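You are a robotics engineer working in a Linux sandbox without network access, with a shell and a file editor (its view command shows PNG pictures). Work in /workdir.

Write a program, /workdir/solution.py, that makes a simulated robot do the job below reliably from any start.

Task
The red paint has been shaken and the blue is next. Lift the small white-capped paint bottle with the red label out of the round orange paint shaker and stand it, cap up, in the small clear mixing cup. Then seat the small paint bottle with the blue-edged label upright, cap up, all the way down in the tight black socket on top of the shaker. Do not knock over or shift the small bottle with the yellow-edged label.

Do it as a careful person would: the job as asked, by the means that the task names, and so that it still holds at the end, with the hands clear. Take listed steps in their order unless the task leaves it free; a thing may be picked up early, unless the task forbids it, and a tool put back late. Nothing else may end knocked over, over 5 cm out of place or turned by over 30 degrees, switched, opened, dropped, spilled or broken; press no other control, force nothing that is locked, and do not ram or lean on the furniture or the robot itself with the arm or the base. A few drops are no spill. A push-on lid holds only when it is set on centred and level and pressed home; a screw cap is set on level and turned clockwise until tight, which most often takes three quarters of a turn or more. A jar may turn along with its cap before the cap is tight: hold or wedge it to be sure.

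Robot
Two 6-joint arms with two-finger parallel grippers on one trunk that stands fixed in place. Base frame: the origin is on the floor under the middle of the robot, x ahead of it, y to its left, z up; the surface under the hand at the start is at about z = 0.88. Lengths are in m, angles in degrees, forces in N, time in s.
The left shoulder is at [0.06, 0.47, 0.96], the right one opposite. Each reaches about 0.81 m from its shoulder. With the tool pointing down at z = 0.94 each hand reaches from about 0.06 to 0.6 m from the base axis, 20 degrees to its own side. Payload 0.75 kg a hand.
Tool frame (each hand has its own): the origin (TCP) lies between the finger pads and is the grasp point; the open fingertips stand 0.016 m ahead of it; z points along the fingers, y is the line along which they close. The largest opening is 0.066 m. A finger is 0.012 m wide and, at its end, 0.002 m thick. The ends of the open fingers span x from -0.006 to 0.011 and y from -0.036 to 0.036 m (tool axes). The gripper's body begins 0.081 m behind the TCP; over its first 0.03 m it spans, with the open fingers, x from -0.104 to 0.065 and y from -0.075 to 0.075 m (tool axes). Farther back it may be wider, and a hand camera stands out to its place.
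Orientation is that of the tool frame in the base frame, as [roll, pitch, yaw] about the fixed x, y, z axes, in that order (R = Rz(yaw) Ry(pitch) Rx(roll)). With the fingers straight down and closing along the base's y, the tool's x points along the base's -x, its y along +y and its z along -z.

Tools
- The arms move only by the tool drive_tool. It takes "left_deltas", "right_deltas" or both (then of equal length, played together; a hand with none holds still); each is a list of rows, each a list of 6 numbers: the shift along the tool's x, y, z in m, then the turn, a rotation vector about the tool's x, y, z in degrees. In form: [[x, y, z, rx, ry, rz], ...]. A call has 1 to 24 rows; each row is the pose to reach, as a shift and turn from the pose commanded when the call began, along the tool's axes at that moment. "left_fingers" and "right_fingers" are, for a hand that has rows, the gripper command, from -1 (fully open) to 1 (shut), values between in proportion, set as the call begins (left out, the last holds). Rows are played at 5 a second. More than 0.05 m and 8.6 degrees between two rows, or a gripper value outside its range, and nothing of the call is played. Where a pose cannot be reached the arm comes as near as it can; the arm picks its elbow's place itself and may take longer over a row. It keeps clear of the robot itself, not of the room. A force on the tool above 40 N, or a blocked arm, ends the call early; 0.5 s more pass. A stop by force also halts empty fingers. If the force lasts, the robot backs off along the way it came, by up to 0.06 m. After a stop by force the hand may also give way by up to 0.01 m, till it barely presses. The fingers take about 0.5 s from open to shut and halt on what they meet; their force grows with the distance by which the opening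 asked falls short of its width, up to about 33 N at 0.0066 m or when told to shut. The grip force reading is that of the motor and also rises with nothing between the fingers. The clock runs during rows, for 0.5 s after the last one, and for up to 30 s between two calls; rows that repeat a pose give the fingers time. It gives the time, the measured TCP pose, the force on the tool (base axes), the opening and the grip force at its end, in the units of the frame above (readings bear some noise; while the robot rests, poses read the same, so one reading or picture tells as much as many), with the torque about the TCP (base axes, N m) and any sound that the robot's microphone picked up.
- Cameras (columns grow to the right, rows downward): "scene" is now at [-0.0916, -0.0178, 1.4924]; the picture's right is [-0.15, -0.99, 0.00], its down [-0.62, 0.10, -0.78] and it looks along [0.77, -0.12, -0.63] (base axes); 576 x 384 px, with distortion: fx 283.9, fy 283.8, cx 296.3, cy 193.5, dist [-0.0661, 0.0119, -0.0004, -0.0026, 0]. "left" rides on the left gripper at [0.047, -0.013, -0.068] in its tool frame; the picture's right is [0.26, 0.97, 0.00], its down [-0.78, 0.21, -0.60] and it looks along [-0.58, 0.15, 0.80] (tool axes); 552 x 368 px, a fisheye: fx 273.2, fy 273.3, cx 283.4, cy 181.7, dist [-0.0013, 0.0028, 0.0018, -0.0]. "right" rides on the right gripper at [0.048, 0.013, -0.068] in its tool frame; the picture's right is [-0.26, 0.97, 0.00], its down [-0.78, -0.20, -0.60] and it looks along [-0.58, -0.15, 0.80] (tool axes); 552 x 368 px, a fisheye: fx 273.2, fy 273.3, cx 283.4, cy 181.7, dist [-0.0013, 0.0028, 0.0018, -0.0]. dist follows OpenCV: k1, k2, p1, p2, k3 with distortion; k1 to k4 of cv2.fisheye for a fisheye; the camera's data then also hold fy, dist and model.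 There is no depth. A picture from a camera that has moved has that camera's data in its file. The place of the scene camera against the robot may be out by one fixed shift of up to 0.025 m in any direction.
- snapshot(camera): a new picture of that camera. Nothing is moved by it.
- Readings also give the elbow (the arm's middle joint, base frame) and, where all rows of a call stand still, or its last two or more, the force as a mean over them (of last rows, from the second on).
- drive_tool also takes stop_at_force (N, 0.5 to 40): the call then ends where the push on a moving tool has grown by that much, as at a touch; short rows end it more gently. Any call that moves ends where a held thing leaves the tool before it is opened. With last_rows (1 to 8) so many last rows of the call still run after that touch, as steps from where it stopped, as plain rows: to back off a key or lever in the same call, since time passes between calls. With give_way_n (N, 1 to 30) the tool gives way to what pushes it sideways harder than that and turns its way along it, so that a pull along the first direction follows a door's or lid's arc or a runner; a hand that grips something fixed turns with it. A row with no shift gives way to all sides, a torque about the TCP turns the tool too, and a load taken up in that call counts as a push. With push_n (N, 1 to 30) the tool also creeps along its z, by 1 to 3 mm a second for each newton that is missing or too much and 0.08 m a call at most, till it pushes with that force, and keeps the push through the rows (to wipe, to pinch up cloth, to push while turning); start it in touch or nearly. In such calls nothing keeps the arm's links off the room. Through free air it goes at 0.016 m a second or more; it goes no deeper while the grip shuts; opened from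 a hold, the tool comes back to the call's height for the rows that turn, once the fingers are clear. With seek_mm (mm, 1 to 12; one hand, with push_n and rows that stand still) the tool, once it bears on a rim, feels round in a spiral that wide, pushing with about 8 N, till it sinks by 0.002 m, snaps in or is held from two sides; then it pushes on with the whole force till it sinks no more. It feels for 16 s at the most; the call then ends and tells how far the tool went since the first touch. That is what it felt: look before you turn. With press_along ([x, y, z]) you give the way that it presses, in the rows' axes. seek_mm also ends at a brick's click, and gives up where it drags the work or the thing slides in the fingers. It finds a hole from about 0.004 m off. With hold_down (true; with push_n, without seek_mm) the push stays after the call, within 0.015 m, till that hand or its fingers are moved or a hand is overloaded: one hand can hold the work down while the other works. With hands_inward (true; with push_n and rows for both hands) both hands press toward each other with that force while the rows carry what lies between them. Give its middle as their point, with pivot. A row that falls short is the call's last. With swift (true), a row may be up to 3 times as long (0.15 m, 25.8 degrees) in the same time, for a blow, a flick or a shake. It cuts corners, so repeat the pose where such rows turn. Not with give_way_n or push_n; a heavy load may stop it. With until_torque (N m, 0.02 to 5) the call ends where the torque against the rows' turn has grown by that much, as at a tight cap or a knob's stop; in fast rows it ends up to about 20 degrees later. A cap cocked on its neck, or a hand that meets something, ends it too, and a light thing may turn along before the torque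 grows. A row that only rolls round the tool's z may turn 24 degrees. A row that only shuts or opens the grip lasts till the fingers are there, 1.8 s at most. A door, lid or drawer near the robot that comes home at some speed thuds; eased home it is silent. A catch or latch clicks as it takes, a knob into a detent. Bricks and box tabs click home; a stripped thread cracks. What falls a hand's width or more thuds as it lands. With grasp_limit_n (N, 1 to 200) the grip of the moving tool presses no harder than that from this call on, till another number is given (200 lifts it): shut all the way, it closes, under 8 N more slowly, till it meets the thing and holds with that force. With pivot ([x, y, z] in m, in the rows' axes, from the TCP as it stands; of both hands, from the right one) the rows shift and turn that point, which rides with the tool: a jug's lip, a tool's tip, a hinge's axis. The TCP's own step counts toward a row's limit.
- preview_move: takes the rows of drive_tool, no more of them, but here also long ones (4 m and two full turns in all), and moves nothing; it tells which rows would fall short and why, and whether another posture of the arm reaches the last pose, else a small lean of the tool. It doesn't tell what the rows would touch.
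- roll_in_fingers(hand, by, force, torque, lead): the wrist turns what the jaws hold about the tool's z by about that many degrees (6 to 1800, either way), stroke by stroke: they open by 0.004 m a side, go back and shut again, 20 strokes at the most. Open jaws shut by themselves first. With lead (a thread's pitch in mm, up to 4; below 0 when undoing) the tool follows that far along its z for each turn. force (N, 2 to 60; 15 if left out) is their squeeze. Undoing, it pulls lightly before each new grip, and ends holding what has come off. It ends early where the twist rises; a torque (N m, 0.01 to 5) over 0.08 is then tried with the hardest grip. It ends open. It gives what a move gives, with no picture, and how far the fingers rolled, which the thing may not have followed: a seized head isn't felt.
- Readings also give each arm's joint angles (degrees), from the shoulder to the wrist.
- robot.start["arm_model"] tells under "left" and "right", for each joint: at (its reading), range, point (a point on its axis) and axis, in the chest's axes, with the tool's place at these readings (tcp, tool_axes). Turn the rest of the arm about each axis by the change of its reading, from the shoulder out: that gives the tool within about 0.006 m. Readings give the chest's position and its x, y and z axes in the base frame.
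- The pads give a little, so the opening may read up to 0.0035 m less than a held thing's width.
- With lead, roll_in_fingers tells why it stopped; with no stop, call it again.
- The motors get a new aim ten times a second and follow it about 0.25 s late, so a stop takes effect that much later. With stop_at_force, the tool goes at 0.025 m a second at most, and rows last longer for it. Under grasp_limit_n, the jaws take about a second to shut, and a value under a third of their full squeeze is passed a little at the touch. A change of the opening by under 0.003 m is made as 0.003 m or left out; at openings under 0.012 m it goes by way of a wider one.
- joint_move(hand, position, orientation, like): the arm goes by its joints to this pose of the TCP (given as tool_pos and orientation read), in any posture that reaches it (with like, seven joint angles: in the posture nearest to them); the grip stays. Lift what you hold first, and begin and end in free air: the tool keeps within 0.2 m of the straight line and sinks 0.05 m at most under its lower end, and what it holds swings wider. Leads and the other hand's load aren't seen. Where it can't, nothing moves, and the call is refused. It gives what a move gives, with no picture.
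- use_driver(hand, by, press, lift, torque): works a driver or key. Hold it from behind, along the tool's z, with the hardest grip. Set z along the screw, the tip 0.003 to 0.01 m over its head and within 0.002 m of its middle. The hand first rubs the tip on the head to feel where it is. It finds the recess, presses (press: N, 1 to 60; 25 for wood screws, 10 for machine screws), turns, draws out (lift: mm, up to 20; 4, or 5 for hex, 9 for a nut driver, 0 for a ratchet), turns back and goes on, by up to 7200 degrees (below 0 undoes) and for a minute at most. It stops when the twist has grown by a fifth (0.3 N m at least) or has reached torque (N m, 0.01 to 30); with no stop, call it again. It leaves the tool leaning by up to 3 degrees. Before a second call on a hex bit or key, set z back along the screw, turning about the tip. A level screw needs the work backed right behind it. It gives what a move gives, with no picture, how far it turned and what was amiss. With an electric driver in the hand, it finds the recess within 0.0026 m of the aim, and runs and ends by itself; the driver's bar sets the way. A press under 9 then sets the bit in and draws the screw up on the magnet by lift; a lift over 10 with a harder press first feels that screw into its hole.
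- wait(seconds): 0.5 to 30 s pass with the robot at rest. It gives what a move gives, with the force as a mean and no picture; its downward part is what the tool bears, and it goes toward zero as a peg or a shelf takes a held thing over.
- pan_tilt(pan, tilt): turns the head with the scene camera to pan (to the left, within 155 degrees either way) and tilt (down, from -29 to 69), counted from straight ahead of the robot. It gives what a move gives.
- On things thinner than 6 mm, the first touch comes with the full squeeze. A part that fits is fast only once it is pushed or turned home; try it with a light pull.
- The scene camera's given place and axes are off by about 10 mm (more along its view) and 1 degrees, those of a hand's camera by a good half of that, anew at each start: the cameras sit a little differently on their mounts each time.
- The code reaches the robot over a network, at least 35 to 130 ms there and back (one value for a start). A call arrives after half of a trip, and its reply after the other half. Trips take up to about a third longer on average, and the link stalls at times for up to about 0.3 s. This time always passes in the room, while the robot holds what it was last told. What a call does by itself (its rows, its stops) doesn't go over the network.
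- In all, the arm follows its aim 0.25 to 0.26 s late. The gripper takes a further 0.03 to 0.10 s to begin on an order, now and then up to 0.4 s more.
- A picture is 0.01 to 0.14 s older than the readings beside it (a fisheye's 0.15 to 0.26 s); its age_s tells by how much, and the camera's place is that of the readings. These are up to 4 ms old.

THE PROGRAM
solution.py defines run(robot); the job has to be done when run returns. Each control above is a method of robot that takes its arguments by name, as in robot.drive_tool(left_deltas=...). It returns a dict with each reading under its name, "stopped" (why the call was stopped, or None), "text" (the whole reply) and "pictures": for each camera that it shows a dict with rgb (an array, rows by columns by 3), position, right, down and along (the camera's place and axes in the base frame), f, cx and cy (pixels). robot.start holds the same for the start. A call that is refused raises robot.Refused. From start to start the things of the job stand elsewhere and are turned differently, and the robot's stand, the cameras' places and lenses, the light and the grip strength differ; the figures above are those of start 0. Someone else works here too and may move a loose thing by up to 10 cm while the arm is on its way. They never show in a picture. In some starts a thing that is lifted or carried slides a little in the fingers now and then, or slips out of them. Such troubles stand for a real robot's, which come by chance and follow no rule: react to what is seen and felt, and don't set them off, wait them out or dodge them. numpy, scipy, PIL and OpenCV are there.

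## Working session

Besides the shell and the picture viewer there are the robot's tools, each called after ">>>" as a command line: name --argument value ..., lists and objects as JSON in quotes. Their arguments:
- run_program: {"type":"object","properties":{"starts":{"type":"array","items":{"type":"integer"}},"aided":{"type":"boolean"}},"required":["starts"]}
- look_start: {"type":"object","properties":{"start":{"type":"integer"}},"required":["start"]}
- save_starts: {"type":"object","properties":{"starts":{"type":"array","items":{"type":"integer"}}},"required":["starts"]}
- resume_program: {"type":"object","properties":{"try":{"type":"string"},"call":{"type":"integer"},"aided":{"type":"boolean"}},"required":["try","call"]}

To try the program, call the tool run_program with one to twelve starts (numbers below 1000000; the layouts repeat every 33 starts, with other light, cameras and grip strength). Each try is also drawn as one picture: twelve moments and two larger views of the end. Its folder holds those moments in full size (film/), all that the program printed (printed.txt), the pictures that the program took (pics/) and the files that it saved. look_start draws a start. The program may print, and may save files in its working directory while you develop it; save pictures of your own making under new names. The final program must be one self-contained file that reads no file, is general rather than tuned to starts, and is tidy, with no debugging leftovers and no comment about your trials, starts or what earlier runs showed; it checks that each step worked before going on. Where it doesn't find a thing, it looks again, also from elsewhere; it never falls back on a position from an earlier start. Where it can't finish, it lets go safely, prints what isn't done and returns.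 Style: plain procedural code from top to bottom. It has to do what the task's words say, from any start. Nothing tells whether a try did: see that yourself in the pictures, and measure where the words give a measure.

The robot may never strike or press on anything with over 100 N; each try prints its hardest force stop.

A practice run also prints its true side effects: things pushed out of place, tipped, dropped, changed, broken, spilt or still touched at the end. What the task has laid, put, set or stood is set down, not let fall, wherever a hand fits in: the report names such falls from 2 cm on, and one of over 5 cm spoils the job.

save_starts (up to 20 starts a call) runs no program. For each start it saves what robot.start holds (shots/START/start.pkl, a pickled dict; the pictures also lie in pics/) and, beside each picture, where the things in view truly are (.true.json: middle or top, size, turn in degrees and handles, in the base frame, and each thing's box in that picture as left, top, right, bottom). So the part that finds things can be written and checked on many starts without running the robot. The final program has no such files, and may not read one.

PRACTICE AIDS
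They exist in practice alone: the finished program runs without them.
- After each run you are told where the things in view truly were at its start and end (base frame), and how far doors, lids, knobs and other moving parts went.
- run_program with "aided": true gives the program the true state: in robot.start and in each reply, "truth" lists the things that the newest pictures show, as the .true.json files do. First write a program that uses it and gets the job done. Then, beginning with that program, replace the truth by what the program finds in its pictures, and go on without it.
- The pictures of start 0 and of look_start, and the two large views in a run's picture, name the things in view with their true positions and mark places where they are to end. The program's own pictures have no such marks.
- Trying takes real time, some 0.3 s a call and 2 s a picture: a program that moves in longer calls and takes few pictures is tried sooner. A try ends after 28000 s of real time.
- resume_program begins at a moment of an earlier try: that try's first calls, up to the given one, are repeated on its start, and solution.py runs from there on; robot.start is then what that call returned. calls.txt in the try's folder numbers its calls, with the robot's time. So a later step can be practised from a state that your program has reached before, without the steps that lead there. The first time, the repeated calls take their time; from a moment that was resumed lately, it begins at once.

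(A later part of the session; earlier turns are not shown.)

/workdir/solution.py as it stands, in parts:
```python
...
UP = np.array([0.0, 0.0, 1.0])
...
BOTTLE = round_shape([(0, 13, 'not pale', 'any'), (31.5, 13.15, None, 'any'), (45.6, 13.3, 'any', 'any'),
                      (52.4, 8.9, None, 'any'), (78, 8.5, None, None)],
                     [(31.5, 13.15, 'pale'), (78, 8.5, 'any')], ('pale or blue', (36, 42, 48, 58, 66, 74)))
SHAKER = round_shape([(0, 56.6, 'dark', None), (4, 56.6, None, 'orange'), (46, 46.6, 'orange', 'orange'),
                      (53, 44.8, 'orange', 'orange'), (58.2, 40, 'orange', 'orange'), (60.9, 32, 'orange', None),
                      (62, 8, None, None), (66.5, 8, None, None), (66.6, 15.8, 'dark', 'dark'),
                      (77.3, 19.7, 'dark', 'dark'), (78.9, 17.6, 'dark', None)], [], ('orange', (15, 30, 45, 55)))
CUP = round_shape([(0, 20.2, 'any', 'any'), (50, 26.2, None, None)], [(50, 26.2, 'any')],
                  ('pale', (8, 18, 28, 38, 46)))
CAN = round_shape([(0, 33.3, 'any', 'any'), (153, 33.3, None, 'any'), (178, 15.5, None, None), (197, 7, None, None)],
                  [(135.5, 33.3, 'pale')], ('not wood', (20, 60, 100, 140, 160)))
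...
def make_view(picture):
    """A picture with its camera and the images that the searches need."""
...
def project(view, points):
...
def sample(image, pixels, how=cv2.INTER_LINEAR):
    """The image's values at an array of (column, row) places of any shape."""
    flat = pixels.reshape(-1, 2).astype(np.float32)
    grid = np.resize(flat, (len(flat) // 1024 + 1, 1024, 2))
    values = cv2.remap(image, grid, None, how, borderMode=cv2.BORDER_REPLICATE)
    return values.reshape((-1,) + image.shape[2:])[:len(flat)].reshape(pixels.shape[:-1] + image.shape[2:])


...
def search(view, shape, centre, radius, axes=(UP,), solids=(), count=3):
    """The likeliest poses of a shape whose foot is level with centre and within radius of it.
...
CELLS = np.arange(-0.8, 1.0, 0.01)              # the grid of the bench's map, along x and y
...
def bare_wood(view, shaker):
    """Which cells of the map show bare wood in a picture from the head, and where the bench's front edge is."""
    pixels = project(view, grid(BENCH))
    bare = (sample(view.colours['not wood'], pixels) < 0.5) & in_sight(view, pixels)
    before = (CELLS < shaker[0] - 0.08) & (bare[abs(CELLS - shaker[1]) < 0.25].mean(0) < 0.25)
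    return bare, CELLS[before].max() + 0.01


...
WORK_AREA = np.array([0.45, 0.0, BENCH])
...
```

```bash
cd /workdir && sed -n 1000,1579p solution.py
```

```text
    R = tool_rotation(heading, np.arctan2(-grip.axis[2], -grip.axis[0]))
    for a, b in ((R @ grip.axis, UP), (UP, axis)):
        R = turn(unit(np.cross(a, b)) * angle_between(a, b)) @ R
    return foot - R @ grip.foot, R


def best_heading(w, arm, grip, foot, axis, rise, ignore):
    """The cheapest heading to take or leave a bottle at a pose and lift it by rise: (cost, heading)."""
    best = np.inf, None
    if is_lying(axis):
        ahead, swings = np.arctan2(axis[1], axis[0]) + np.pi * (grip.axis[0] > 0), (6, 12, 18)
    else:
        ahead, swings = heading_to(arm, foot), (10, 20, 30, 45, 60)
    for swing in np.radians([0] + [sign * size for size in swings for sign in (-1, 1)]):
        p, R = hand_pose(grip, foot, ahead + swing, axis)
        places = [p, p + rise * UP, p - 0.035 * R[:, 2], p - 0.07 * R[:, 2]]
        cost = (swing / 0.7) ** 2 + max(strain(arm, place, R) for place in places)
        if cost < best[0]:
            room = min(clearance(w, arm, place, R, grip.gap, ignore) for place in places)
            cost += 6 * max(0, 1 - room / MARGIN) ** 2
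            if room > 0.001 and cost < best[0]:
                best = cost, ahead + swing
    return best


def hover_height(grip, site):
    """How high over a site's floor a bottle arrives: clear of the rim by as much as it could still slide."""
    return site.rim + np.clip(0.097 + grip.foot @ grip.axis, 0.013, 0.028)


def possible_picks(w, name, foot, axis, arms, standing_only=False):
    """The ways to take a bottle from a pose, as (cost, arm, grip, heading), the cheapest first."""
    picks = []
    for arm in arms:
        for cost, grip in grips(is_lying(axis)):
            if grip.stands or not standing_only:
                more, heading = best_heading(w, arm, grip, foot, axis, LIFT, (name,))
                missed = sum(hand == arm.hand and np.linalg.norm(other - grip.foot) < 0.012 for hand, other in w.misses)
                if heading is not None:
                    picks.append((cost + more + 2 * (arm.hand == 'left') + missed ** 2, arm, grip, heading))
    return sorted(picks, key=lambda pick: pick[0])


def best_transfer(w, name, picks, site):
    """The best of some picks for a bottle that is to go to a site, with the whole cost.

    Some reach is kept in hand, as the bottle may come to sit lower and steeper than planned.
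    """
    best = np.inf, None, None, None
    for cost, arm, grip, heading in picks:
        if cost < best[0] and (grip.stands or is_lying(site.axis)):
            swing = turn([0, -0.04 * (not is_lying(site.axis)), 0])
            steeper = SimpleNamespace(foot=swing @ grip.foot, axis=swing @ grip.axis, gap=grip.gap)
            cost += best_heading(w, arm, steeper, site_foot(w, site), site.axis, hover_height(grip, site) + 0.008,
                                 (name, site.name))[0]
            if cost < best[0]:
                best = cost, arm, grip, heading
    return best


def free_spots(w, near, name, lying=False):
    """Bare places on the bench to stand or lay a bottle, clear of the edge and the other things, the nearest first."""
    room = 0.06 if lying else 0.045
    spots = grid(BENCH)[::3, ::3].reshape(-1, 3)
    spots = spots[(on_map(cv2.blur(w.bench.bare, (7, 7)), spots) > 0.85) & (on_map(w.bench.room, spots) > 0.08)]
    spots = spots[spots[:, 0] > w.bench.front + 0.05]
    for shape, foot, axis in solids_but(w, name):
        for point in (foot, foot + 0.07 * axis):
            spots = spots[np.linalg.norm((spots - point)[:, :2], axis=1) > shape.profile[:, 1].max() + room]
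    return sorted(spots, key=lambda spot: flat_distance(spot, near))[:40]


def viewpoint(w, arm, point, distance, swing=0.0, pitch=70):
    """A free pose from which the hand's camera has a point in the open part of its picture, or None."""
    for more in (0, 0.03, 0.06, 0.10, 0.15):
        for steepness in range(pitch, 34, -7):
            R = tool_rotation(heading_to(arm, point) + swing, np.radians(steepness))
            p = point + R @ [0.3 * (distance + more) - 0.027, 0, -distance - more]
            if strain(arm, p, R) < 1 and clearance(w, arm, p, R, OPEN) > 0.035:
                return p, R
    return None


def park(w, arm):
    """Draws an empty hand back to its own side, pointing down."""
    side = np.sign(arm.shoulder[1])
    p, R = tool_pose(w, arm)[0], tool_rotation(0, np.pi / 2)
    if side * p[1] < 0.36:
        travel(w, arm, np.array([0.21, side * max(side * p[1], 0.12), 1.14]), R)
    if not 0.36 <= side * p[1] < 0.5 or p[2] < 1.1 or p[0] > 0.25:
        travel(w, arm, np.array([0.21, side * 0.41, 1.14]), R)


# ---------------------------------------------------------------- finding things

WORK_AREA = np.array([0.45, 0.0, BENCH])
LYING = [np.array([np.cos(a), np.sin(a), 0.0]) for a in np.linspace(0, 2 * np.pi, 32, endpoint=False)]
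LEANING = [UP] + [unit(UP + lean * aside) for lean in (0.14, 0.3) for aside in LYING[::4]]


def title(name):
    return name if name in ('cup', 'shaker') else name + ' bottle'


def is_vacant(w, shape, point):
    """Whether no known thing is in the way of a shape with its middle at a point."""
    return all(flat_distance(point, foot + 0.035 * axis) > 0.8 * (shape.profile[0, 1] + other.profile[0, 1])
               for other, foot, axis in solids_but(w))


def is_on_bench(w, points):
    """Whether points lie on the open part of the bench round the shaker."""
    near = np.linalg.norm((points - place_of(w, 'shaker'))[..., :2], axis=-1) < 0.45
    return near & (points[..., 0] > w.bench.front - 0.02) & (on_map(w.bench.room, points) > -OVERHANG)


def survey(w):
    """Finds the shaker and the things round it with the head's camera, then with the right hand's.

    The difference tells where the head's camera truly is, for the map of the bench.
    """
    for arm in w.arms.values():
        park(w, arm)
    w.things, w.bench = {}, None
    for pan, tilt in ((0, 42), (-20, 48), (20, 48), (0, 30)):
        view = scene_view(w, pan, tilt)
        shakers = [foot for score, foot, _ in search(view, SHAKER, WORK_AREA, 0.45, count=1) if score > 0.5]
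        if shakers:
            break
    else:
        raise Trouble('the shaker is nowhere to be seen')
    shaker, front = shakers[0], bare_wood(view, shakers[0])[1]
    put(w, 'shaker', SHAKER, shaker, 0.025)
    if 'red' not in w.set_down:
        put(w, 'red', BOTTLE, np.r_[shaker[:2], SEAT], 0.003)
    for kind, shape, least, count in (('can', CAN, 0.57, 4), ('cup', CUP, 0.5, 1), ('bottle', BOTTLE, 0.52, 4)):
        for score, foot, _ in search(view, shape, shaker, 0.32, solids=solids_but(w), count=count):
            plain = foot[0] > front and share_in_sight(view, shape, foot, UP, solids_but(w)) > 0.5
            if score > least and plain and is_vacant(w, shape, foot):
                put(w, kind if count == 1 else '%s %d' % (kind, len(w.x)), shape, foot, 0.01)
    entries = [thing.index for thing in w.things.values()]
    by_head = np.array([np.r_[w.x[index], BENCH] for index in entries])
    get_bearings(w, w.arms['right'])
    by_hand = np.array([np.r_[w.x[index], BENCH] for index in entries])
    scale = np.clip((by_hand.std(0).sum() + 0.005) / (by_head.std(0).sum() + 0.005), 0.9, 1.1)
    view.p = by_hand.mean(0) + scale * (view.p - by_head.mean(0))
    map_bench(w, view)


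def get_bearings(w, arm):
    """Clears the other arm away, and calibrates this one on the things if that is still to do."""
    for other in w.arms.values():
        if other is not arm:
            park(w, other)
    middle = np.mean([place_of(w, name) for name in w.things if not name.startswith('can')], axis=0)
    for distance, swing, pitch in ((0.22, 0.0, 77), (0.2, -0.4, 56), (0.2, 0.35, 63), (0.28, 0, 70)):
        if arm.looks < 2:
            look_at(w, arm, middle + 0.03 * UP, distance, swing, pitch, 'shaker')
    if not arm.looks:
        raise Trouble('the %s camera does not show the shaker' % arm.hand)


def look_at(w, arm, point, distance, swing=0.0, pitch=63, wanted=None):
    """Takes an empty hand's camera to a view of a point; None if there is no room for that."""
    pose = viewpoint(w, arm, point, distance, swing, pitch)
    if pose is None:
        return None
    travel(w, arm, *pose)
    return look(w, arm, wanted)


def inspect(w, arm, name, swing=0.0, distance=0.14):
    """Looks at a thing from close by; gives the names of the things found."""
    view = look_at(w, arm, place_of(w, name) + 0.035 * w.things[name].axis, distance, swing, wanted=name)
    return view.found if view else set()


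def confirm(w, arm, name):
    """Looks for a thing at its last place and among the unnamed bottles; drops what isn't there."""
    for key in [name] + [key for key in w.things if key.startswith('bottle') and name not in ('cup', 'shaker')]:
        found = set()
        for swing, distance in ((0.0, 0.14), (-0.55, 0.11), (0.55, 0.11)):
            found |= inspect(w, arm, key, swing, distance) if key in w.things else set()
            if name in found:
                return True
        if key not in found and key != 'shaker':
            w.things.pop(key, None)
    return False


def candidates(w, view, shape, centre, radius, lying):
    """Poses (foot, axis) on the bench at which a picture may show a cup or bottle that isn't known."""
    solids = solids_but(w, 'cup')
    found = search(view, shape, np.r_[centre[:2], BENCH], radius, solids=solids, count=12)
    if lying:
        found += search(view, shape, np.r_[centre[:2], BED], radius, LYING, solids, count=12)
    return [(foot, axis) for score, foot, axis in sorted(found, key=lambda candidate: -candidate[0])
            if score > 0.4 and is_on_bench(w, foot + 0.035 * axis) and is_vacant(w, shape, foot + 0.035 * axis)][:6]


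def discover(w, view, shape, centre, radius):
    """Enters the cup or the bottles that a hand's picture shows round a point: standing, lying or leaning."""
    found = candidates(w, view, shape, centre, radius, shape is BOTTLE)
    for site in (IN_CUP, IN_SOCKET):
        if shape is BOTTLE and site.name in view.found:
            found += [pose for _, *pose in search(view, shape, site_foot(w, site), 0.01, LEANING, solids_but(w), 1)]
    for foot, axis in found:
        key = 'cup' if shape is CUP else 'bottle %d' % len(w.x)
        if key not in w.things:
            put(w, key, shape, foot, 0.003, None if foot[2] == BENCH else axis)
            if not locate(w, view, key):
                del w.things[key]


def changes(w, view):
    """Places where a picture from the head shows something that the bench's map doesn't, the plainest first."""
    first, places = w.bench.view, grid(BED)
    pixels = project(first, places)
    new = np.linalg.norm(sample(view.opponent, pixels) - sample(first.opponent, pixels), axis=2) > 13
    new &= (sample(view.colours['pale'], pixels) > 0.3) & is_on_bench(w, places)
    new[new] = ~covered(places[new], first.p, solids_but(w))
    weight, found = cv2.GaussianBlur(new.astype(np.float32), (0, 0), 1.5), []
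    while weight.max() > 0.2 and len(found) < 4:
        found.append(places[np.unravel_index(weight.argmax(), weight.shape)])
        weight[np.linalg.norm(places - found[-1], axis=2) < 0.06] = 0
    return found


def places_to_search(w, arm, name, shape):
    """Points and distances from which to look for a lost thing: where it fell, where the head sees one, all round."""
    shaker = place_of(w, 'shaker')
    if name in w.dropped:
        yield np.r_[w.dropped.pop(name)[:2], BED], 0.2
    park(w, arm)
    view = scene_view(w, *w.bench.view.aim)
    yield from [(place, 0.16) for place in changes(w, view)]
    yield from [(place_of(w, site) + 0.05 * UP, 0.16) for site in ('cup', 'shaker') if site in w.things]
    yield from [(foot + 0.035 * UP, 0.16) for foot, _ in candidates(w, view, shape, shaker, 0.35, False)[:3]]
    for shift in ((-0.1, 0.1, 0), (-0.1, -0.1, 0), (0.07, 0.07, 0), (0.07, -0.08, 0), (-0.1, 0.25, 0)):
        yield shaker + shift, 0.24


def find(w, arm, name):
    """Makes sure where a thing is: at its last place, or wherever the head or the hand sees it."""
    get_bearings(w, arm)
    if confirm(w, arm, name):
        return
    if name == 'shaker':
        return survey(w)
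    shape = CUP if name == 'cup' else BOTTLE
    for point, distance in places_to_search(w, arm, name, shape):
        view = look_at(w, arm, point, distance, pitch=77)
        if view:
            discover(w, view, shape, point, 0.7 * distance)
            if confirm(w, arm, name):
                return
    raise Trouble('the %s is nowhere to be seen' % title(name))


# ---------------------------------------------------------------- handling a bottle

def check_grip(w, arm, view):
    """Measures how the held bottle sits in the fingers, as it may have slid or swung."""
    p, R = tool_pose(w, arm)
    held = arm.held
    solids = [solid for solid in solids_but(w) if solid[0] is SHAKER and held_foot(w, arm)[2] < SEAT + 0.007]

    def refine(foot, axis):
        return fit(view, BOTTLE, foot, axis, solids, (0.004, 0.06), (6, 4, 3, 2, 2))

    fits = [refine(p + R @ held.foot, R @ held.axis)]
    if fits[0] is None or fits[0].quality < 0.8:
        slides = np.stack(np.meshgrid(np.arange(-18, 18, 0.6), np.arange(-10, 10, 0.6)), -1).reshape(-1, 2) / 1000
        guesses = []
        for swing in np.arange(-0.48, 0.5, 0.06):
            axis = R @ turn([0, swing, 0]) @ held.axis
            foot, shifts = p + R @ [0.002, 0, 0.009] - 0.07 * axis, slides @ [axis, np.cross(axis, R[:, 1])]
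            scores = match_scores(view, BOTTLE, foot, axis, shifts, solids)
            guesses.append((scores.max(), foot + shifts[scores.argmax()], axis))
        fits += [refine(foot, axis) for _, foot, axis in sorted(guesses, key=lambda guess: -guess[0])[:4]]
    merits = [seen.quality + 0.05 * (i == 0) if seen else 0 for i, seen in enumerate(fits)]
    if max(merits) < (0.45 if at_cup(w, held_foot(w, arm)) else 0.6):       # the cup's wall dims the outline
        return False
    best = fits[np.argmax(merits)]
    held.foot, held.axis = (best.foot - p) @ R, best.axis @ R
    return True


def held_foot(w, arm):
    return held_solids(w, arm)[0][1]


def look_holding(w, arm, wanted=None):
    """Looks at the things and at the bottle in the fingers, unless that is only being shifted."""
    for _ in range(2):
        view = look(w, arm, wanted)
        if arm.gap < 0.008:
            raise Trouble('the bottle slipped out of the fingers')
        if not arm.held.stands or check_grip(w, arm, view):
            return view
    raise Trouble('the %s does not show in the fingers' % title(arm.held.name))


def pick(w, arm, name, grip, heading):
    """Takes a bottle, looking at it on the way, and lifts it a little."""
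    planned, lying = place_of(w, name), is_lying(w.things[name].axis)
    flip = np.pi * (grip.axis[0] > 0)
    swing = heading - np.arctan2(w.things[name].axis[1], w.things[name].axis[0]) - flip
    w.misses.append((arm.hand, grip.foot))

    def goal(short=0.0):
        axis = w.things[name].axis
        ahead = np.arctan2(axis[1], axis[0]) + flip + swing if lying else heading
        p, R = hand_pose(grip, place_of(w, name), ahead, axis)
        return p - short * R[:, 2], R

    travel(w, arm, *goal(0.07))
    for short in (0.07, 0.035, 0.0):
        if short < 0.07:
            go_straight(w, arm, *goal(short), 0.012)
        found = look(w, arm, name).found
        if flat_distance(place_of(w, name), planned) > 0.015 or name not in found and short and not lying:
            raise Trouble('the %s is not where it was' % title(name))
        if short == 0.07:
            set_fingers(w, arm, grip.gap)
    for _ in range(3):
        miss = settle(w, arm, *goal(), within=0.0012, tries=4)
        if np.linalg.norm(miss) < 0.0025:
            break
        go_straight(w, arm, *goal(0.015), 0.012)
    p, R = tool_pose(w, arm)
    set_fingers(w, arm, grip.width + 0.007)
    set_fingers(w, arm, 0.0)
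    if not -0.0036 < arm.gap - grip.width < 0.004:
        raise Trouble('the fingers missed the %s' % title(name))
    arm.held = SimpleNamespace(name=name, **vars(grip))
    if not lying:
        arm.held.foot, arm.held.axis = (place_of(w, name) - p) @ R, w.things[name].axis @ R
    del w.things[name]
    w.set_down.discard(name)
    w.misses.clear()


def lift(w, arm, height):
    p, R = tool_pose(w, arm)
    go_straight(w, arm, p + height * UP, R, 0.008, touching=True)


def lookouts(w, arm, view, site, heading):
    """Free poses from which the cup or the shaker shows beside the held bottle, the best first."""
    shape, foot = w.things[site.name].shape, site_foot(w, site)
    ahead, aside = np.array([[np.cos(heading), np.sin(heading), 0], [-np.sin(heading), np.cos(heading), 0]])
    trial, rated = SimpleNamespace(**vars(view)), []
    for rise in (hover_height(arm.held, site), 0.055, 0.03):
        for back in (0.03, 0.06, 0.09, 0.12):
            for side in (0.045, 0.0, -0.045):
                p, R = hand_pose(arm.held, foot + rise * UP - back * ahead + side * aside, heading)
                room = clearance(w, arm, p, R)
                if strain(arm, p, R) < 6 and room > 0.012:
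                    trial.p, trial.R = p + R @ arm.mount[0], R @ arm.mount[1]
                    bottle = BOTTLE, p + R @ arm.held.foot, UP
                    solids = solids_but(w, site.name) + [bottle]
                    share = share_in_sight(trial, shape, place_of(w, site.name), UP, solids)
                    rated.append((min(share, 0.85) + 30 * min(room, MARGIN) - 2 * back - overhang(w, bottle[1]), p, R))
    return [(p, R) for _, p, R in sorted(rated, key=lambda entry: -entry[0])]


def heading_at(w, arm, site):
    """The best heading to leave the held bottle at a site: (cost, heading)."""
    return best_heading(w, arm, arm.held, site_foot(w, site), site.axis, hover_height(arm.held, site), (site.name,))


def reach_for(w, arm, site):
    heading = heading_at(w, arm, site)[1]
    if heading is None:
        raise Trouble('the %s arm does not reach the %s with this grip' % (arm.hand, site.name))
    return heading


def sight(w, arm, site):
    """Makes sure that the cup or the shaker is still there, if need be from a place near to it."""
    view, name = look_holding(w, arm), site.name
    if name == 'bench' or name == 'shaker' and name in view.found:
        return
    for attempt in range(4):
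        planned, poses = place_of(w, name), lookouts(w, arm, view, site, reach_for(w, arm, site))
        if poses:
            travel(w, arm, *poses[min(3 * attempt, len(poses) - 1)])
            view = look_holding(w, arm, name)
            if name in view.found:
                if flat_distance(place_of(w, name), planned) < 0.015:
                    return
                continue
        head = scene_view(w)
        solids = solids_but(w, name) + held_solids(w, arm)
        for score, foot, _ in search(head, w.things[name].shape, planned, 0.15, solids=solids, count=1):
            if score > 0.65 and flat_distance(foot, planned) > 0.02:
                put(w, name, w.things[name].shape, foot, 0.015)
    raise Trouble('the %s does not show beside the bottle' % name)


def lower(w, arm, site):
    """Brings the held bottle over a site and lowers it stage by stage, correcting its aim at each."""
    heading, planned, hover = reach_for(w, arm, site), site_foot(w, site), hover_height(arm.held, site)

    def pose(height):
        return hand_pose(arm.held, site_foot(w, site) + height * UP, heading, site.axis)

    travel(w, arm, *pose(hover))
    for height in (hover,) + site.stages:
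        if height < hover:
            go_straight(w, arm, *pose(height), 0.008)
        view = look_holding(w, arm)
        if flat_distance(site_foot(w, site), planned) > 0.008:
            raise Trouble('the %s has been moved' % site.name)
        settle(w, arm, *pose(height), arm.held.foot, 0.0008 if site is IN_SOCKET else 0.002)
    if site.name in w.things and site.name not in view.found:
        shape, foot = w.things[site.name].shape, place_of(w, site.name)
        if share_in_sight(view, shape, foot, UP, blockers(w, arm, site.name)) > 0.25:
            raise Trouble('the %s does not show under the bottle' % site.name)
    go_straight(w, arm, *pose(0.007), 0.005)
    for _ in range(2):
        for height in np.arange(0.003, -0.016, -0.0015):
            go(w, arm, [pose(height)], touching=True, coming_from=pose(height + 0.005))
            reached = held_foot(w, arm)[2] - site.floor
            if reached < 0 or reached < 0.002 and reached - height > 0.004:
                break
        look_holding(w, arm)
        if held_foot(w, arm)[2] < site.floor + 0.004 or is_lying(site.axis):
            return
    raise Trouble('the %s does not go right down' % title(arm.held.name))


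def let_go(w, arm, site):
    """Opens the fingers round the bottle that was set down, and backs away."""
    held, (_, foot, axis) = arm.held, held_solids(w, arm)[0]
    put(w, held.name, BOTTLE, np.r_[foot[:2], site.floor], 0.003, None if site.floor == BENCH else axis)
    arm.held = None
    w.set_down.add(held.name)
    relax(w, arm)
    set_fingers(w, arm, held.width + 0.007)
    back_off(w, arm)


def back_off(w, arm):
    """Draws an empty hand back along its fingers and opens it."""
    set_fingers(w, arm, 0.036)
    p, R = tool_pose(w, arm)
    if clearance(w, arm, p, R, OPEN) < MARGIN:
        move(w, arm, p - 0.06 * R[:, 2], R, 0.012)
    set_fingers(w, arm, OPEN)


def put_aside(w, arm):
    """Leaves the held bottle on a free spot of the bench near by, on the robot's side of the shaker."""
    _, foot, axis = held_solids(w, arm)[0]
    for spot in free_spots(w, [min(foot[0], place_of(w, 'shaker')[0] - 0.1), foot[1]], None, not arm.held.stands):
        site = on_bench(spot, UP if arm.held.stands else unit(axis * [1, 1, 0]))
        if heading_at(w, arm, site)[0] < 6:
            lower(w, arm, site)
            return let_go(w, arm, site)
    raise Trouble('no free spot for the %s' % title(arm.held.name))


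# ---------------------------------------------------------------- the job

JOBS = (('red', IN_CUP), ('blue', IN_SOCKET))


def choose_way(w, name, site):
    """How a bottle gets to its site, or else a step nearer: (arm, grip, heading, where to).

    It may first have to be stood on a spot from which an arm gets there, and before that be laid
    down so that an arm can stand it up.
    """
    foot, axis, arms = place_of(w, name), w.things[name].axis, w.arms.values()
    picks = possible_picks(w, name, foot, axis, arms)
    cost, *way = best_transfer(w, name, picks, site)
    ways = [(cost + 4 * is_lying(axis), *way, site)]
    if ways[0][0] > 4:
        for spot in free_spots(w, foot if is_lying(axis) else (foot + site_foot(w, site)) / 2, name)[:24]:
            cost, *way = best_transfer(w, name, picks, on_bench(spot))
            if cost < min(way[0] for way in ways) - 3.5:
                onward = best_transfer(w, name, possible_picks(w, name, spot, UP, arms), site)[0]
                ways.append((cost + 0.5 * onward + 2.5 + 6 * flat_distance(spot, foot), *way, on_bench(spot)))
    if is_lying(axis) and min(way[0] for way in ways) > 16:
        for spot in free_spots(w, foot, name, True)[:12]:
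            for bed in [on_bench(spot, direction) for direction in LYING[::4]]:
                cost, *way = best_transfer(w, name, picks[:8], bed)
                if cost < min(way[0] for way in ways) - 8:
                    onward = possible_picks(w, name, site_foot(w, bed), bed.axis, arms, True) + [(np.inf,)]
                    ways.append((cost + onward[0][0] + 4, *way, bed))
    cost, arm, grip, heading, goal = min(ways, key=lambda way: way[0])
    if cost == np.inf:
        raise Trouble('no arm can take the %s to the %s' % (title(name), site.name))
    return arm, grip, heading, goal


def transfer(w, name, site):
    """Takes a bottle to its site, or a step of the way there; goes on with one that is already held."""
    arm = next((arm for arm in w.arms.values() if arm.held), None)
    if arm is None:
        find(w, w.arms['right'], site.name)
        find(w, w.arms['right'], name)
        arm, grip, heading, goal = choose_way(w, name, site)
        get_bearings(w, arm)
        pick(w, arm, name, grip, heading)
        arm.held.goal = goal
        lift(w, arm, LIFT)
    goal = arm.held.goal
    sight(w, arm, goal)
    lower(w, arm, goal)
    let_go(w, arm, goal)


def is_placed(w, name, site):
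    """Looks from two sides whether a bottle that was set down stands upright, right down in its site."""
    if name not in w.set_down or name not in w.things or w.things[name].z < site.floor - 0.02:
        return False
    if site.name not in w.things or flat_distance(place_of(w, name), site_foot(w, site)) > 0.025:
        return False
    arm = min(w.arms.values(), key=lambda arm: flat_distance(tool_pose(w, arm)[0], place_of(w, name)))
    feet, axes = [], []
    for swing in (0.4, -0.4, 0.0):
        if len(feet) < 2 and {name, site.name} <= inspect(w, arm, name, swing, 0.11):
            feet.append(place_of(w, name) - site_foot(w, site))
            axes.append(w.things[name].axis)
    if not feet:
        return False
    off, tilt = np.mean(feet, axis=0), np.degrees(angle_between(np.mean(axes, axis=0), UP))
    if site is IN_CUP:
        return np.hypot(off[0], off[1]) < 0.013 and tilt < 7
    return np.hypot(off[0], off[1]) < 0.005 and off[2] < 0.003 and tilt < 3.5


def recover(w, give_up):
    """Brings the hands back to a safe state after a step went wrong; a held bottle stays held at first."""
    for arm in w.arms.values():
        relax(w, arm)
        if arm.held and arm.gap < 0.008:
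            w.dropped[arm.held.name], arm.held = held_foot(w, arm), None
            w.robot.wait(seconds=2)
        if arm.held:
            if clearance(w, arm, *tool_pose(w, arm)) < 0.02:
                foot = held_foot(w, arm)
                lift(w, arm, max(0.03, at_cup(w, foot) * (CUP_FLOOR + 0.07 - foot[2])))
            if give_up:
                put_aside(w, arm)
        elif arm.gap < OPEN - 0.004:
            back_off(w, arm)


def run(robot):
    w = make_world(robot)
    for arm in w.arms.values():
        command_present_pose(w, arm, robot.start)
    left_to_do, attempts, failed = list(JOBS), 0, 0
    while left_to_do and attempts < 24 and failed < 5:
        try:
            if failed:
                recover(w, give_up=failed > 1)
            if w.bench is None:
                survey(w)
            if is_placed(w, *left_to_do[0]):
                left_to_do.pop(0)
            else:
                attempts += 1
                transfer(w, *left_to_do[0])
            failed = 0
        except (Trouble, robot.Refused) as trouble:
            print('Setback:', trouble)
            failed += 1
    try:
        recover(w, give_up=True)
        for arm in w.arms.values():
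            park(w, arm)
    except (Trouble, robot.Refused) as trouble:
        print('Setback:', trouble)
    for name, site in left_to_do:
        print('Not done: the %s is not in the %s.' % (title(name), site.name))
```

```bash
cd /workdir && python3 - <<'E'
from PIL import Image, ImageDraw
d='runs/029_start360/pics/'
names=['012_scene','017_right','021_right','033_right','037_right','040_right','044_right','047_right','051_right']
W,H=552,368
im=Image.new('RGB',(W*3,H*3))
for i,n in enumerate(names):
    a=Image.open(d+n+'.png').convert('RGB').resize((W,H))
    ImageDraw.Draw(a).text((5,5),n,fill=(255,255,0))
    im.paste(a,((i%3)*W,(i//3)*H))
im.save('/tmp/m360.png')
E
cat dv.py | head -40; cat src/z_debug.py | head -80
```

```text
import sys,cv2
from mont import mont
run=sys.argv[1]; box=[int(x) for x in sys.argv[2].split(',')]; cols=int(sys.argv[3]); ims=[]
for n in sys.argv[4:]:
    im=cv2.imread(f'runs/{run}/dbg_{int(n):03d}.jpg')[box[1]:box[3],box[0]:box[2]]
    if len(box)>4: im=cv2.resize(im,None,fx=box[4]/100,fy=box[4]/100,interpolation=cv2.INTER_AREA)
    im=im.copy(); cv2.putText(im,n,(4,18),0,.6,(0,255,255),2); ims.append(im)
cv2.imwrite('v/m.png',mont(ims,cols))
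import pickle, time
LOG = []
def note(*a):
    LOG.append(' '.join(str(x) for x in a))
def say(*a):
    note('##', *a)
NV = [0]
TRUTH = [None]
def truth(w, *names):
    return [(t['name'][6:], t['centre'], t.get('tilt', t.get('now'))) for t in (TRUTH[0] or []) if t['name'] in names]
def debug_view(w, view, found):
    NV[0] += 1
    im = cv2.resize(view.lens['rgb'][:, :, ::-1], None, fx=2, fy=2, interpolation=cv2.INTER_CUBIC)
    for shape, foot, axis in solids_but(w) + (held_solids(w, view.arm) if hasattr(view, 'arm') else []):
        uv = project(view, outline(view, shape, foot, axis, 3)[0])
        for u in uv[in_sight(view, uv)]:
            cv2.circle(im, tuple((((u + .5) * 2 - .5) * 16).astype(int).tolist()), 12, (0, 255, 0), -1, cv2.LINE_AA, 4)
    cv2.putText(im, '%d %s' % (NV[0], ','.join(found)), (10, 720), 0, .9, (0, 255, 255), 2)
    cv2.imwrite('dbg_%03d.jpg' % NV[0], im)
    note('VIEW', NV[0], found, 'off', np.degrees(w.x[view.arm.offsets]).round(1) if hasattr(view, 'arm') else '')
SAVED = []
def debug_save(w, view):
    import copy
    SAVED.append(dict(pic=view.lens, hand=view.arm.hand, truth=TRUTH[0], w=copy.deepcopy(dict(x=w.x, P=w.P, arms={h: {k: v for k, v in vars(a).items() if k != 'held'} | dict(held=a.held and {k: v for k, v in vars(a.held).items() if k != 'goal'}) for h, a in w.arms.items()},
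        things={n: dict(vars(t), shape=[k for k in ('BOTTLE', 'SHAKER', 'CUP', 'CAN') if globals()[k] is t.shape][0]) for n, t in w.things.items()}))))
class Spy:
    def __init__(self, robot):
        self.r = robot; self.start = robot.start; self.Refused = robot.Refused; self.calls = []
    def __getattr__(self, n):
        def f(**kw):
            r = getattr(self.r, n)(**kw)
            self.calls.append((n, kw, r))
            if 'truth' in r: TRUTH[0] = r['truth']
            extra = [l for l in r['text'].split('\n') if not l.startswith(('time', 'left', 'right', 'chest', 'head', 'taken'))]
            if extra or r['stopped']: say('CALL', len(self.calls), n, r.get('time'), r['stopped'], [e[:200] for e in extra])
            return r
        return f
_run = run
def run(robot):
    spy = Spy(robot)
    np.set_printoptions(suppress=True, linewidth=200)
    try:
        _run(spy)
    finally:
        open('notes.txt', 'w').write('\n'.join(LOG))
        pickle.dump(SAVED, open('views.pkl', 'wb'))
        pickle.dump((robot.start, spy.calls), open('calls.pkl', 'wb'))
def debug_tilt(foot):
    b = [t for t in (TRUTH[0] or []) if t['name'] == 'paint bottle']
    if not b: return ''
    t = min(b, key=lambda t: np.linalg.norm(np.array(t['centre']) - foot - [0, 0, .037]))
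    return 'TRUE %s tilt %s' % (t['centre'], t['tilt'])

def debug_map(w, rgb):
    im = rgb[:, :, ::-1].copy()
    im[w.bench.room <= -.029] = im[w.bench.room <= -.029] * .5 + np.array([0, 0, 127])
    im[(w.bench.room > 0) & (w.bench.bare == 0)] //= 2
    cv2.imwrite('map.png', cv2.resize(im.transpose(1, 0, 2)[::-1, ::-1][:100], None, fx=3, fy=3, interpolation=cv2.INTER_NEAREST))
    say('front', round(place_of(w, 'shaker')[0] - w.bench.front, 3), {n: (place_of(w, n) - place_of(w, 'shaker'))[:2].round(3).tolist() for n in w.things})



MODE = 'drop'
RNG = [None]; DROPPED = {'red'}
def debug_poses(w, arm, poses, touching):
    """practice only: upsets each bottle once"""
    if RNG[0] is None: RNG[0] = np.random.default_rng(int(w.robot.start['pictures']['scene']['rgb'].sum()) + 1)
    rng = RNG[0]
    if MODE == 'drop' and arm.held and arm.held.name not in DROPPED and len(poses) > 6 and not touching:
        DROPPED.add(arm.held.name)
        k = int(len(poses) * rng.uniform(0.25, 0.8))
        follow(w, arm, poses[:k])
        say('DROP', arm.held.name, held_foot(w, arm).round(3))
        set_fingers(w, arm, 0.03); set_fingers(w, arm, 0.0)
        return [tool_pose(w, arm)]
    if MODE == 'slip' and arm.held and arm.held.name not in DROPPED and len(poses) > 3 and touching:
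        DROPPED.add(arm.held.name)
        follow(w, arm, poses, True)
        p, R = tool_pose(w, arm); a = rng.uniform(0, 6.28)
        move(w, arm, p + rng.uniform(0.002, .012) * np.array([np.cos(a), np.sin(a), 0]), R)
```

View /tmp/m360.png

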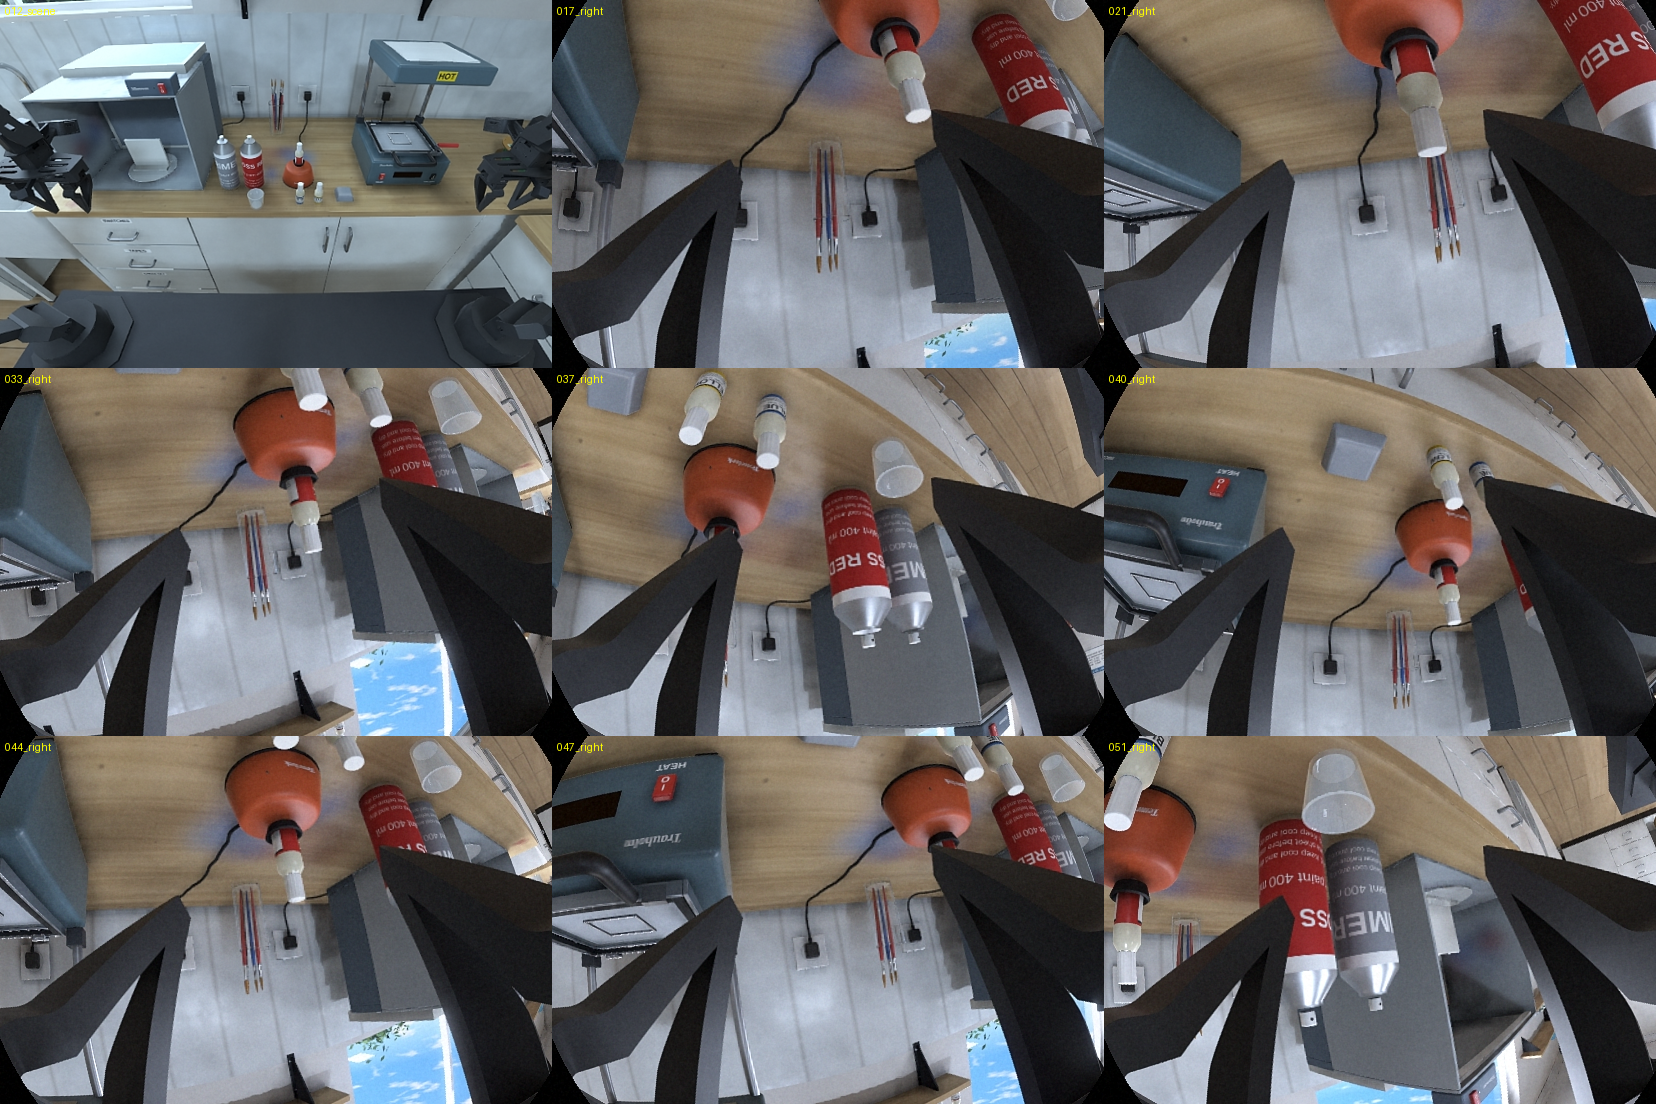

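```bash
cd /workdir && export OMP_NUM_THREADS=1 OPENBLAS_NUM_THREADS=1 && cat runs/029_start360/pics/012_scene.json | head -40; cat > /tmp/a.py <<'E'
import json,sys,numpy as np,cv2
sys.path.insert(0,'/workdir')
from solution import *
from PIL import Image
def load(path):
    j=json.load(open(path+'.json')); j['rgb']=np.array(Image.open(path+'.png').convert('RGB')); return j
pic=load('/workdir/runs/029_start360/pics/012_scene')
print(pic.keys())
view=make_view(pic)
s=search(view,SHAKER,WORK_AREA,0.45,count=1); print(s)
sh=s[0][1]
bare,front=bare_wood(view,sh); print('front',front)
print(np.c_[CELLS,bare[abs(CELLS-sh[1])<0.25].mean(0)][110:150].round(2).tolist())
for kind,shape,n in (('can',CAN,4),('cup',CUP,1),('b',BOTTLE,4)):
    print(kind,[(round(a,2),b.round(3)) for a,b,c in search(view,shape,sh,0.32,solids=[(SHAKER,sh,UP)],count=n)])
im=np.hstack([pic['rgb'][:,:,::-1],cv2.cvtColor((view.colours['not wood']*255).astype(np.uint8),cv2.COLOR_GRAY2BGR)])
cv2.imwrite('/tmp/w.png',cv2.resize(im,None,fx=1.4,fy=1.4))
E
python3 /tmp/a.py
```

```text
{"position": [-0.0937, 0.0, 1.4863], "right": [0.0005, -1.0, 0.0], "down": [-0.6702, -0.0003, -0.7422], "along": [0.7422, 0.0004, -0.6702], "f": 263.7, "cx": 296.3, "cy": 193.5, "fy": 263.6, "dist": [-0.0661, 0.0119, -0.0004, -0.0026, 0], "model": "radial", "age_s": 0.12}dict_keys(['position', 'right', 'down', 'along', 'f', 'cx', 'cy', 'fy', 'dist', 'model', 'age_s', 'rgb'])
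[(np.float64(0.7034362136566901), array([ 0.61444145, -0.04959345,  0.88      ]), array([0., 0., 1.]))]
front 0.5400000000000011
[[0.3, 0.0], [0.31, 0.0], [0.32, 0.0], [0.33, 0.0], [0.34, 0.0], [0.35, 0.0], [0.36, 0.0], [0.37, 0.0], [0.38, 0.0], [0.39, 0.0], [0.4, 0.0], [0.41, 0.0], [0.42, 0.0], [0.43, 0.0], [0.44, 0.2], [0.45, 0.0], [0.46, 0.0], [0.47, 0.0], [0.48, 0.0], [0.49, 0.0], [0.5, 0.0], [0.51, 0.0], [0.52, 0.06], [0.53, 0.06], [0.54, 0.0], [0.55, 0.0], [0.56, 0.0], [0.57, 0.02], [0.58, 0.0], [0.59, 0.0], [0.6, 0.0], [0.61, 0.02], [0.62, 0.02], [0.63, 0.02], [0.64, 0.02], [0.65, 0.02], [0.66, 0.02], [0.67, 0.0], [0.68, 0.0], [0.69, 0.0]]
can [(np.float64(0.74), array([0.593, 0.109, 0.88 ])), (np.float64(0.74), array([0.588, 0.199, 0.88 ])), (np.float64(0.65), array([0.588, 0.265, 0.88 ])), (np.float64(0.45), array([0.498, 0.031, 0.88 ]))]
cup [(np.float64(0.9), array([0.48 , 0.091, 0.88 ]))]
b [(np.float64(0.67), array([ 0.498, -0.053,  0.88 ])), (np.float64(0.63), array([ 0.731, -0.059,  0.88 ])), (np.float64(0.62), array([ 0.498, -0.112,  0.88 ])), (np.float64(0.54), array([ 0.779, -0.059,  0.88 ]))]
```

View /tmp/w.png

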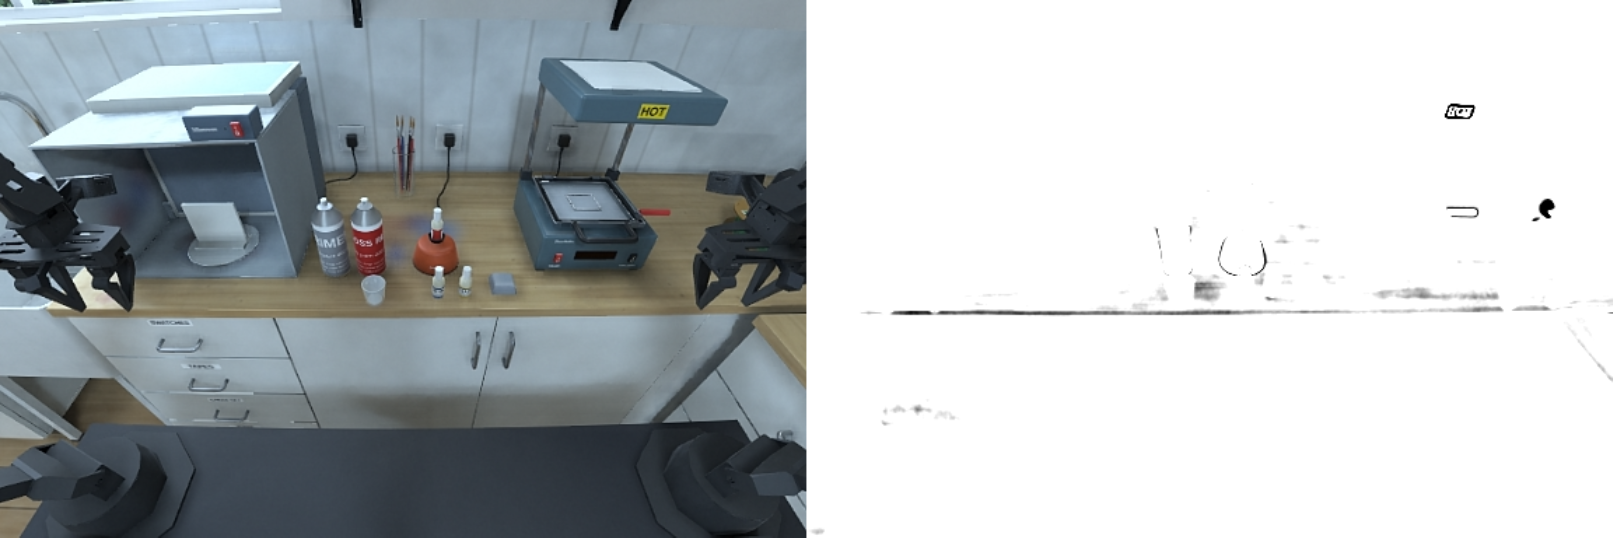

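```bash
cd /workdir && export OMP_NUM_THREADS=1 OPENBLAS_NUM_THREADS=1 && ls shots | wc -l && ls shots | tr '\n' ' ' && ls shots/$(ls shots | head -1) shots/$(ls shots | head -1)/pics; ls runs | wc -l; nproc; ls *.py *.sh
```

```text
31
0 1 10 11 13 14 15 16 17 18 19 2 20 21 22 23 24 25 26 27 28 29 3 30 31 32 4 6 7 8 9 shots/0:
pics
start.pkl

shots/0/pics:
000_left.json
000_left.png
000_left.true.json
000_right.json
000_right.png
000_right.true.json
000_scene.json
000_scene.png
000_scene.true.json
117
1
ba.py
base.py
cal1.py
cal2.py
cal2b.py
cal3.py
cal4.py
cal5.py
calls.py
dv.py
ed.py
el.py
final.py
fit.py
geo.py
hb.py
jl.py
kin.py
lib.py
lv.py
mc.py
mk.sh
mont.py
n.sh
pl.py
s.sh
solution.py
summ.py
sw.py
sw2.py
t1.py
t10.py
t11.py
t2.py
t3.py
t4.py
t5.py
t6.py
t7.py
t8.py
t9.py
tr.py
z.py
```

>>> save_starts --starts '[2000,2001,2002,2003,2004,2005,2006,2007,2008,2009,2010,2011,2012,2013,2014,2015,2016,2019,2020,2021]'

```text
start 2000: the simulator could not run this start; take another
shots/2001: start.pkl, pics/000_scene.true.json, pics/000_right.true.json, pics/000_left.true.json
start 2002: the simulator could not run this start; take another
shots/2003: start.pkl, pics/000_scene.true.json, pics/000_right.true.json, pics/000_left.true.json
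shots/2004: start.pkl, pics/000_scene.true.json, pics/000_right.true.json, pics/000_left.true.json
shots/2005: start.pkl, pics/000_scene.true.json, pics/000_right.true.json, pics/000_left.true.json
shots/2006: start.pkl, pics/000_scene.true.json, pics/000_right.true.json, pics/000_left.true.json
shots/2007: start.pkl, pics/000_scene.true.json, pics/000_right.true.json, pics/000_left.true.json
shots/2008: start.pkl, pics/000_scene.true.json, pics/000_right.true.json, pics/000_left.true.json
shots/2009: start.pkl, pics/000_scene.true.json, pics/000_right.true.json, pics/000_left.true.json
shots/2010: start.pkl, pics/000_scene.true.json, pics/000_right.true.json, pics/000_left.true.json
shots/2011: start.pkl, pics/000_scene.true.json, pics/000_right.true.json, pics/000_left.true.json
shots/2012: start.pkl, pics/000_scene.true.json, pics/000_right.true.json, pics/000_left.true.json
shots/2013: start.pkl, pics/000_scene.true.json, pics/000_right.true.json, pics/000_left.true.json
shots/2014: start.pkl, pics/000_scene.true.json, pics/000_right.true.json, pics/000_left.true.json
shots/2015: start.pkl, pics/000_scene.true.json, pics/000_right.true.json, pics/000_left.true.json
shots/2016: start.pkl, pics/000_scene.true.json, pics/000_right.true.json, pics/000_left.true.json
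shots/2019: start.pkl, pics/000_scene.true.json, pics/000_right.true.json, pics/000_left.true.json
shots/2020: start.pkl, pics/000_scene.true.json, pics/000_right.true.json, pics/000_left.true.json
shots/2021: start.pkl, pics/000_scene.true.json, pics/000_right.true.json, pics/000_left.true.json
```

```bash
cd /workdir && export OMP_NUM_THREADS=1 OPENBLAS_NUM_THREADS=1 && cmp solution.py old/final_029.py && cat > cast.py <<'E'
import json,sys,glob,os,numpy as np,cv2
from PIL import Image
import solution as S
def load(path):
    j=json.load(open(path[:-4]+'.json')); j['rgb']=np.array(Image.open(path).convert('RGB')); return j
def scenes():
    out={}
    for d in sorted(glob.glob('runs/*_start*'))+sorted(glob.glob('shots/*')):
        n=d.split('start')[-1].split('/')[-1]
        ps=sorted(glob.glob(d+'/pics/*_scene.png'))
        if not ps: continue
        p=ps[1] if len(ps)>1 else ps[0]
        if n not in out or (len(ps)>1 and out[n].endswith('000_scene.png')): out[n]=p
    return out
if __name__=='__main__':
    rows=[]
    for n,p in scenes().items():
        pic=load(p); v=S.make_view(pic)
        rgb=cv2.GaussianBlur(pic['rgb'].astype(np.float32)/255,(0,0),.7)
        g=np.stack(np.meshgrid(np.arange(.44,.62,.005),np.arange(-.25,.05,.005),[.88]),-1).reshape(-1,3)
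        c=S.sample(rgb,S.project(v,g)); t=c.sum(1)+.05; wa=(c[:,0]-c[:,2])/t; gr=c[:,1]/t
        k=(wa>.04)&(gr>.3)&(t>.5)
        tot=rgb.sum(2)+.05; W=(rgb[...,0]-rgb[...,2])/tot; G=rgb[...,1]/tot
        gate=((W>.11)&(W<.3)&(G>.305)&(tot>.8)&(rgb[...,0]<.97)).sum()
        grey=(abs(W)<.15)&(tot>1)&(rgb.max(2)<.97)
        rows.append((np.median(wa[k]),np.median(gr[k]),np.median(t[k]),gate,np.median(W[grey]),np.median(G[grey]),n))
    rows.sort()
    print(len(rows))
    for r in rows[:14]+rows[-8:]: print(' '.join('%.3f'%x for x in r[:3]),r[3],'grey %.3f %.3f'%r[4:6],r[6])
    a=np.array([r[:6] for r in rows]); print(a.mean(0).round(3),a.std(0).round(3),a.min(0).round(3),a.max(0).round(3))
E
python3 cast.py
```

```text
107
0.091 0.336 1.407 805 grey -0.054 0.329 360
0.113 0.320 1.350 24169 grey -0.031 0.322 0
0.116 0.313 1.276 27913 grey -0.015 0.321 2003
0.119 0.328 1.474 25504 grey -0.012 0.325 31415
0.121 0.315 1.289 25582 grey 0.006 0.324 27182
0.121 0.326 1.776 25651 grey -0.011 0.319 115
0.121 0.332 1.841 26698 grey -0.018 0.326 15
0.122 0.328 1.604 28686 grey -0.019 0.323 63
0.123 0.331 1.644 25974 grey -0.012 0.324 347
0.123 0.316 1.624 25944 grey -0.001 0.321 343
0.123 0.319 1.364 29087 grey -0.001 0.326 349
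0.124 0.332 1.450 36241 grey -0.007 0.325 124
0.125 0.318 1.306 34981 grey -0.015 0.322 2013
0.126 0.325 1.419 31799 grey -0.007 0.324 2
0.171 0.321 1.323 27874 grey 0.029 0.324 2020
0.173 0.319 1.266 23567 grey 0.023 0.320 351
0.175 0.323 1.480 45573 grey 0.031 0.321 341
0.176 0.326 1.386 25577 grey 0.036 0.328 35
0.177 0.322 1.623 33668 grey 0.045 0.323 62
0.181 0.321 1.477 31405 grey 0.029 0.320 1
0.185 0.325 1.569 29129 grey 0.042 0.323 6180
0.187 0.319 1.350 28632 grey 0.044 0.322 364
[1.4800000e-01 3.2500000e-01 1.4820000e+00 3.0007327e+04 8.0000000e-03
 3.2400000e-01] [1.700000e-02 4.000000e-03 1.340000e-01 5.674684e+03 1.600000e-02
 2.000000e-03] [ 9.100e-02  3.130e-01  1.146e+00  8.050e+02 -5.400e-02  3.190e-01] [1.8700e-01 3.3600e-01 1.8410e+00 4.5573e+04 4.5000e-02 3.3000e-01]
```

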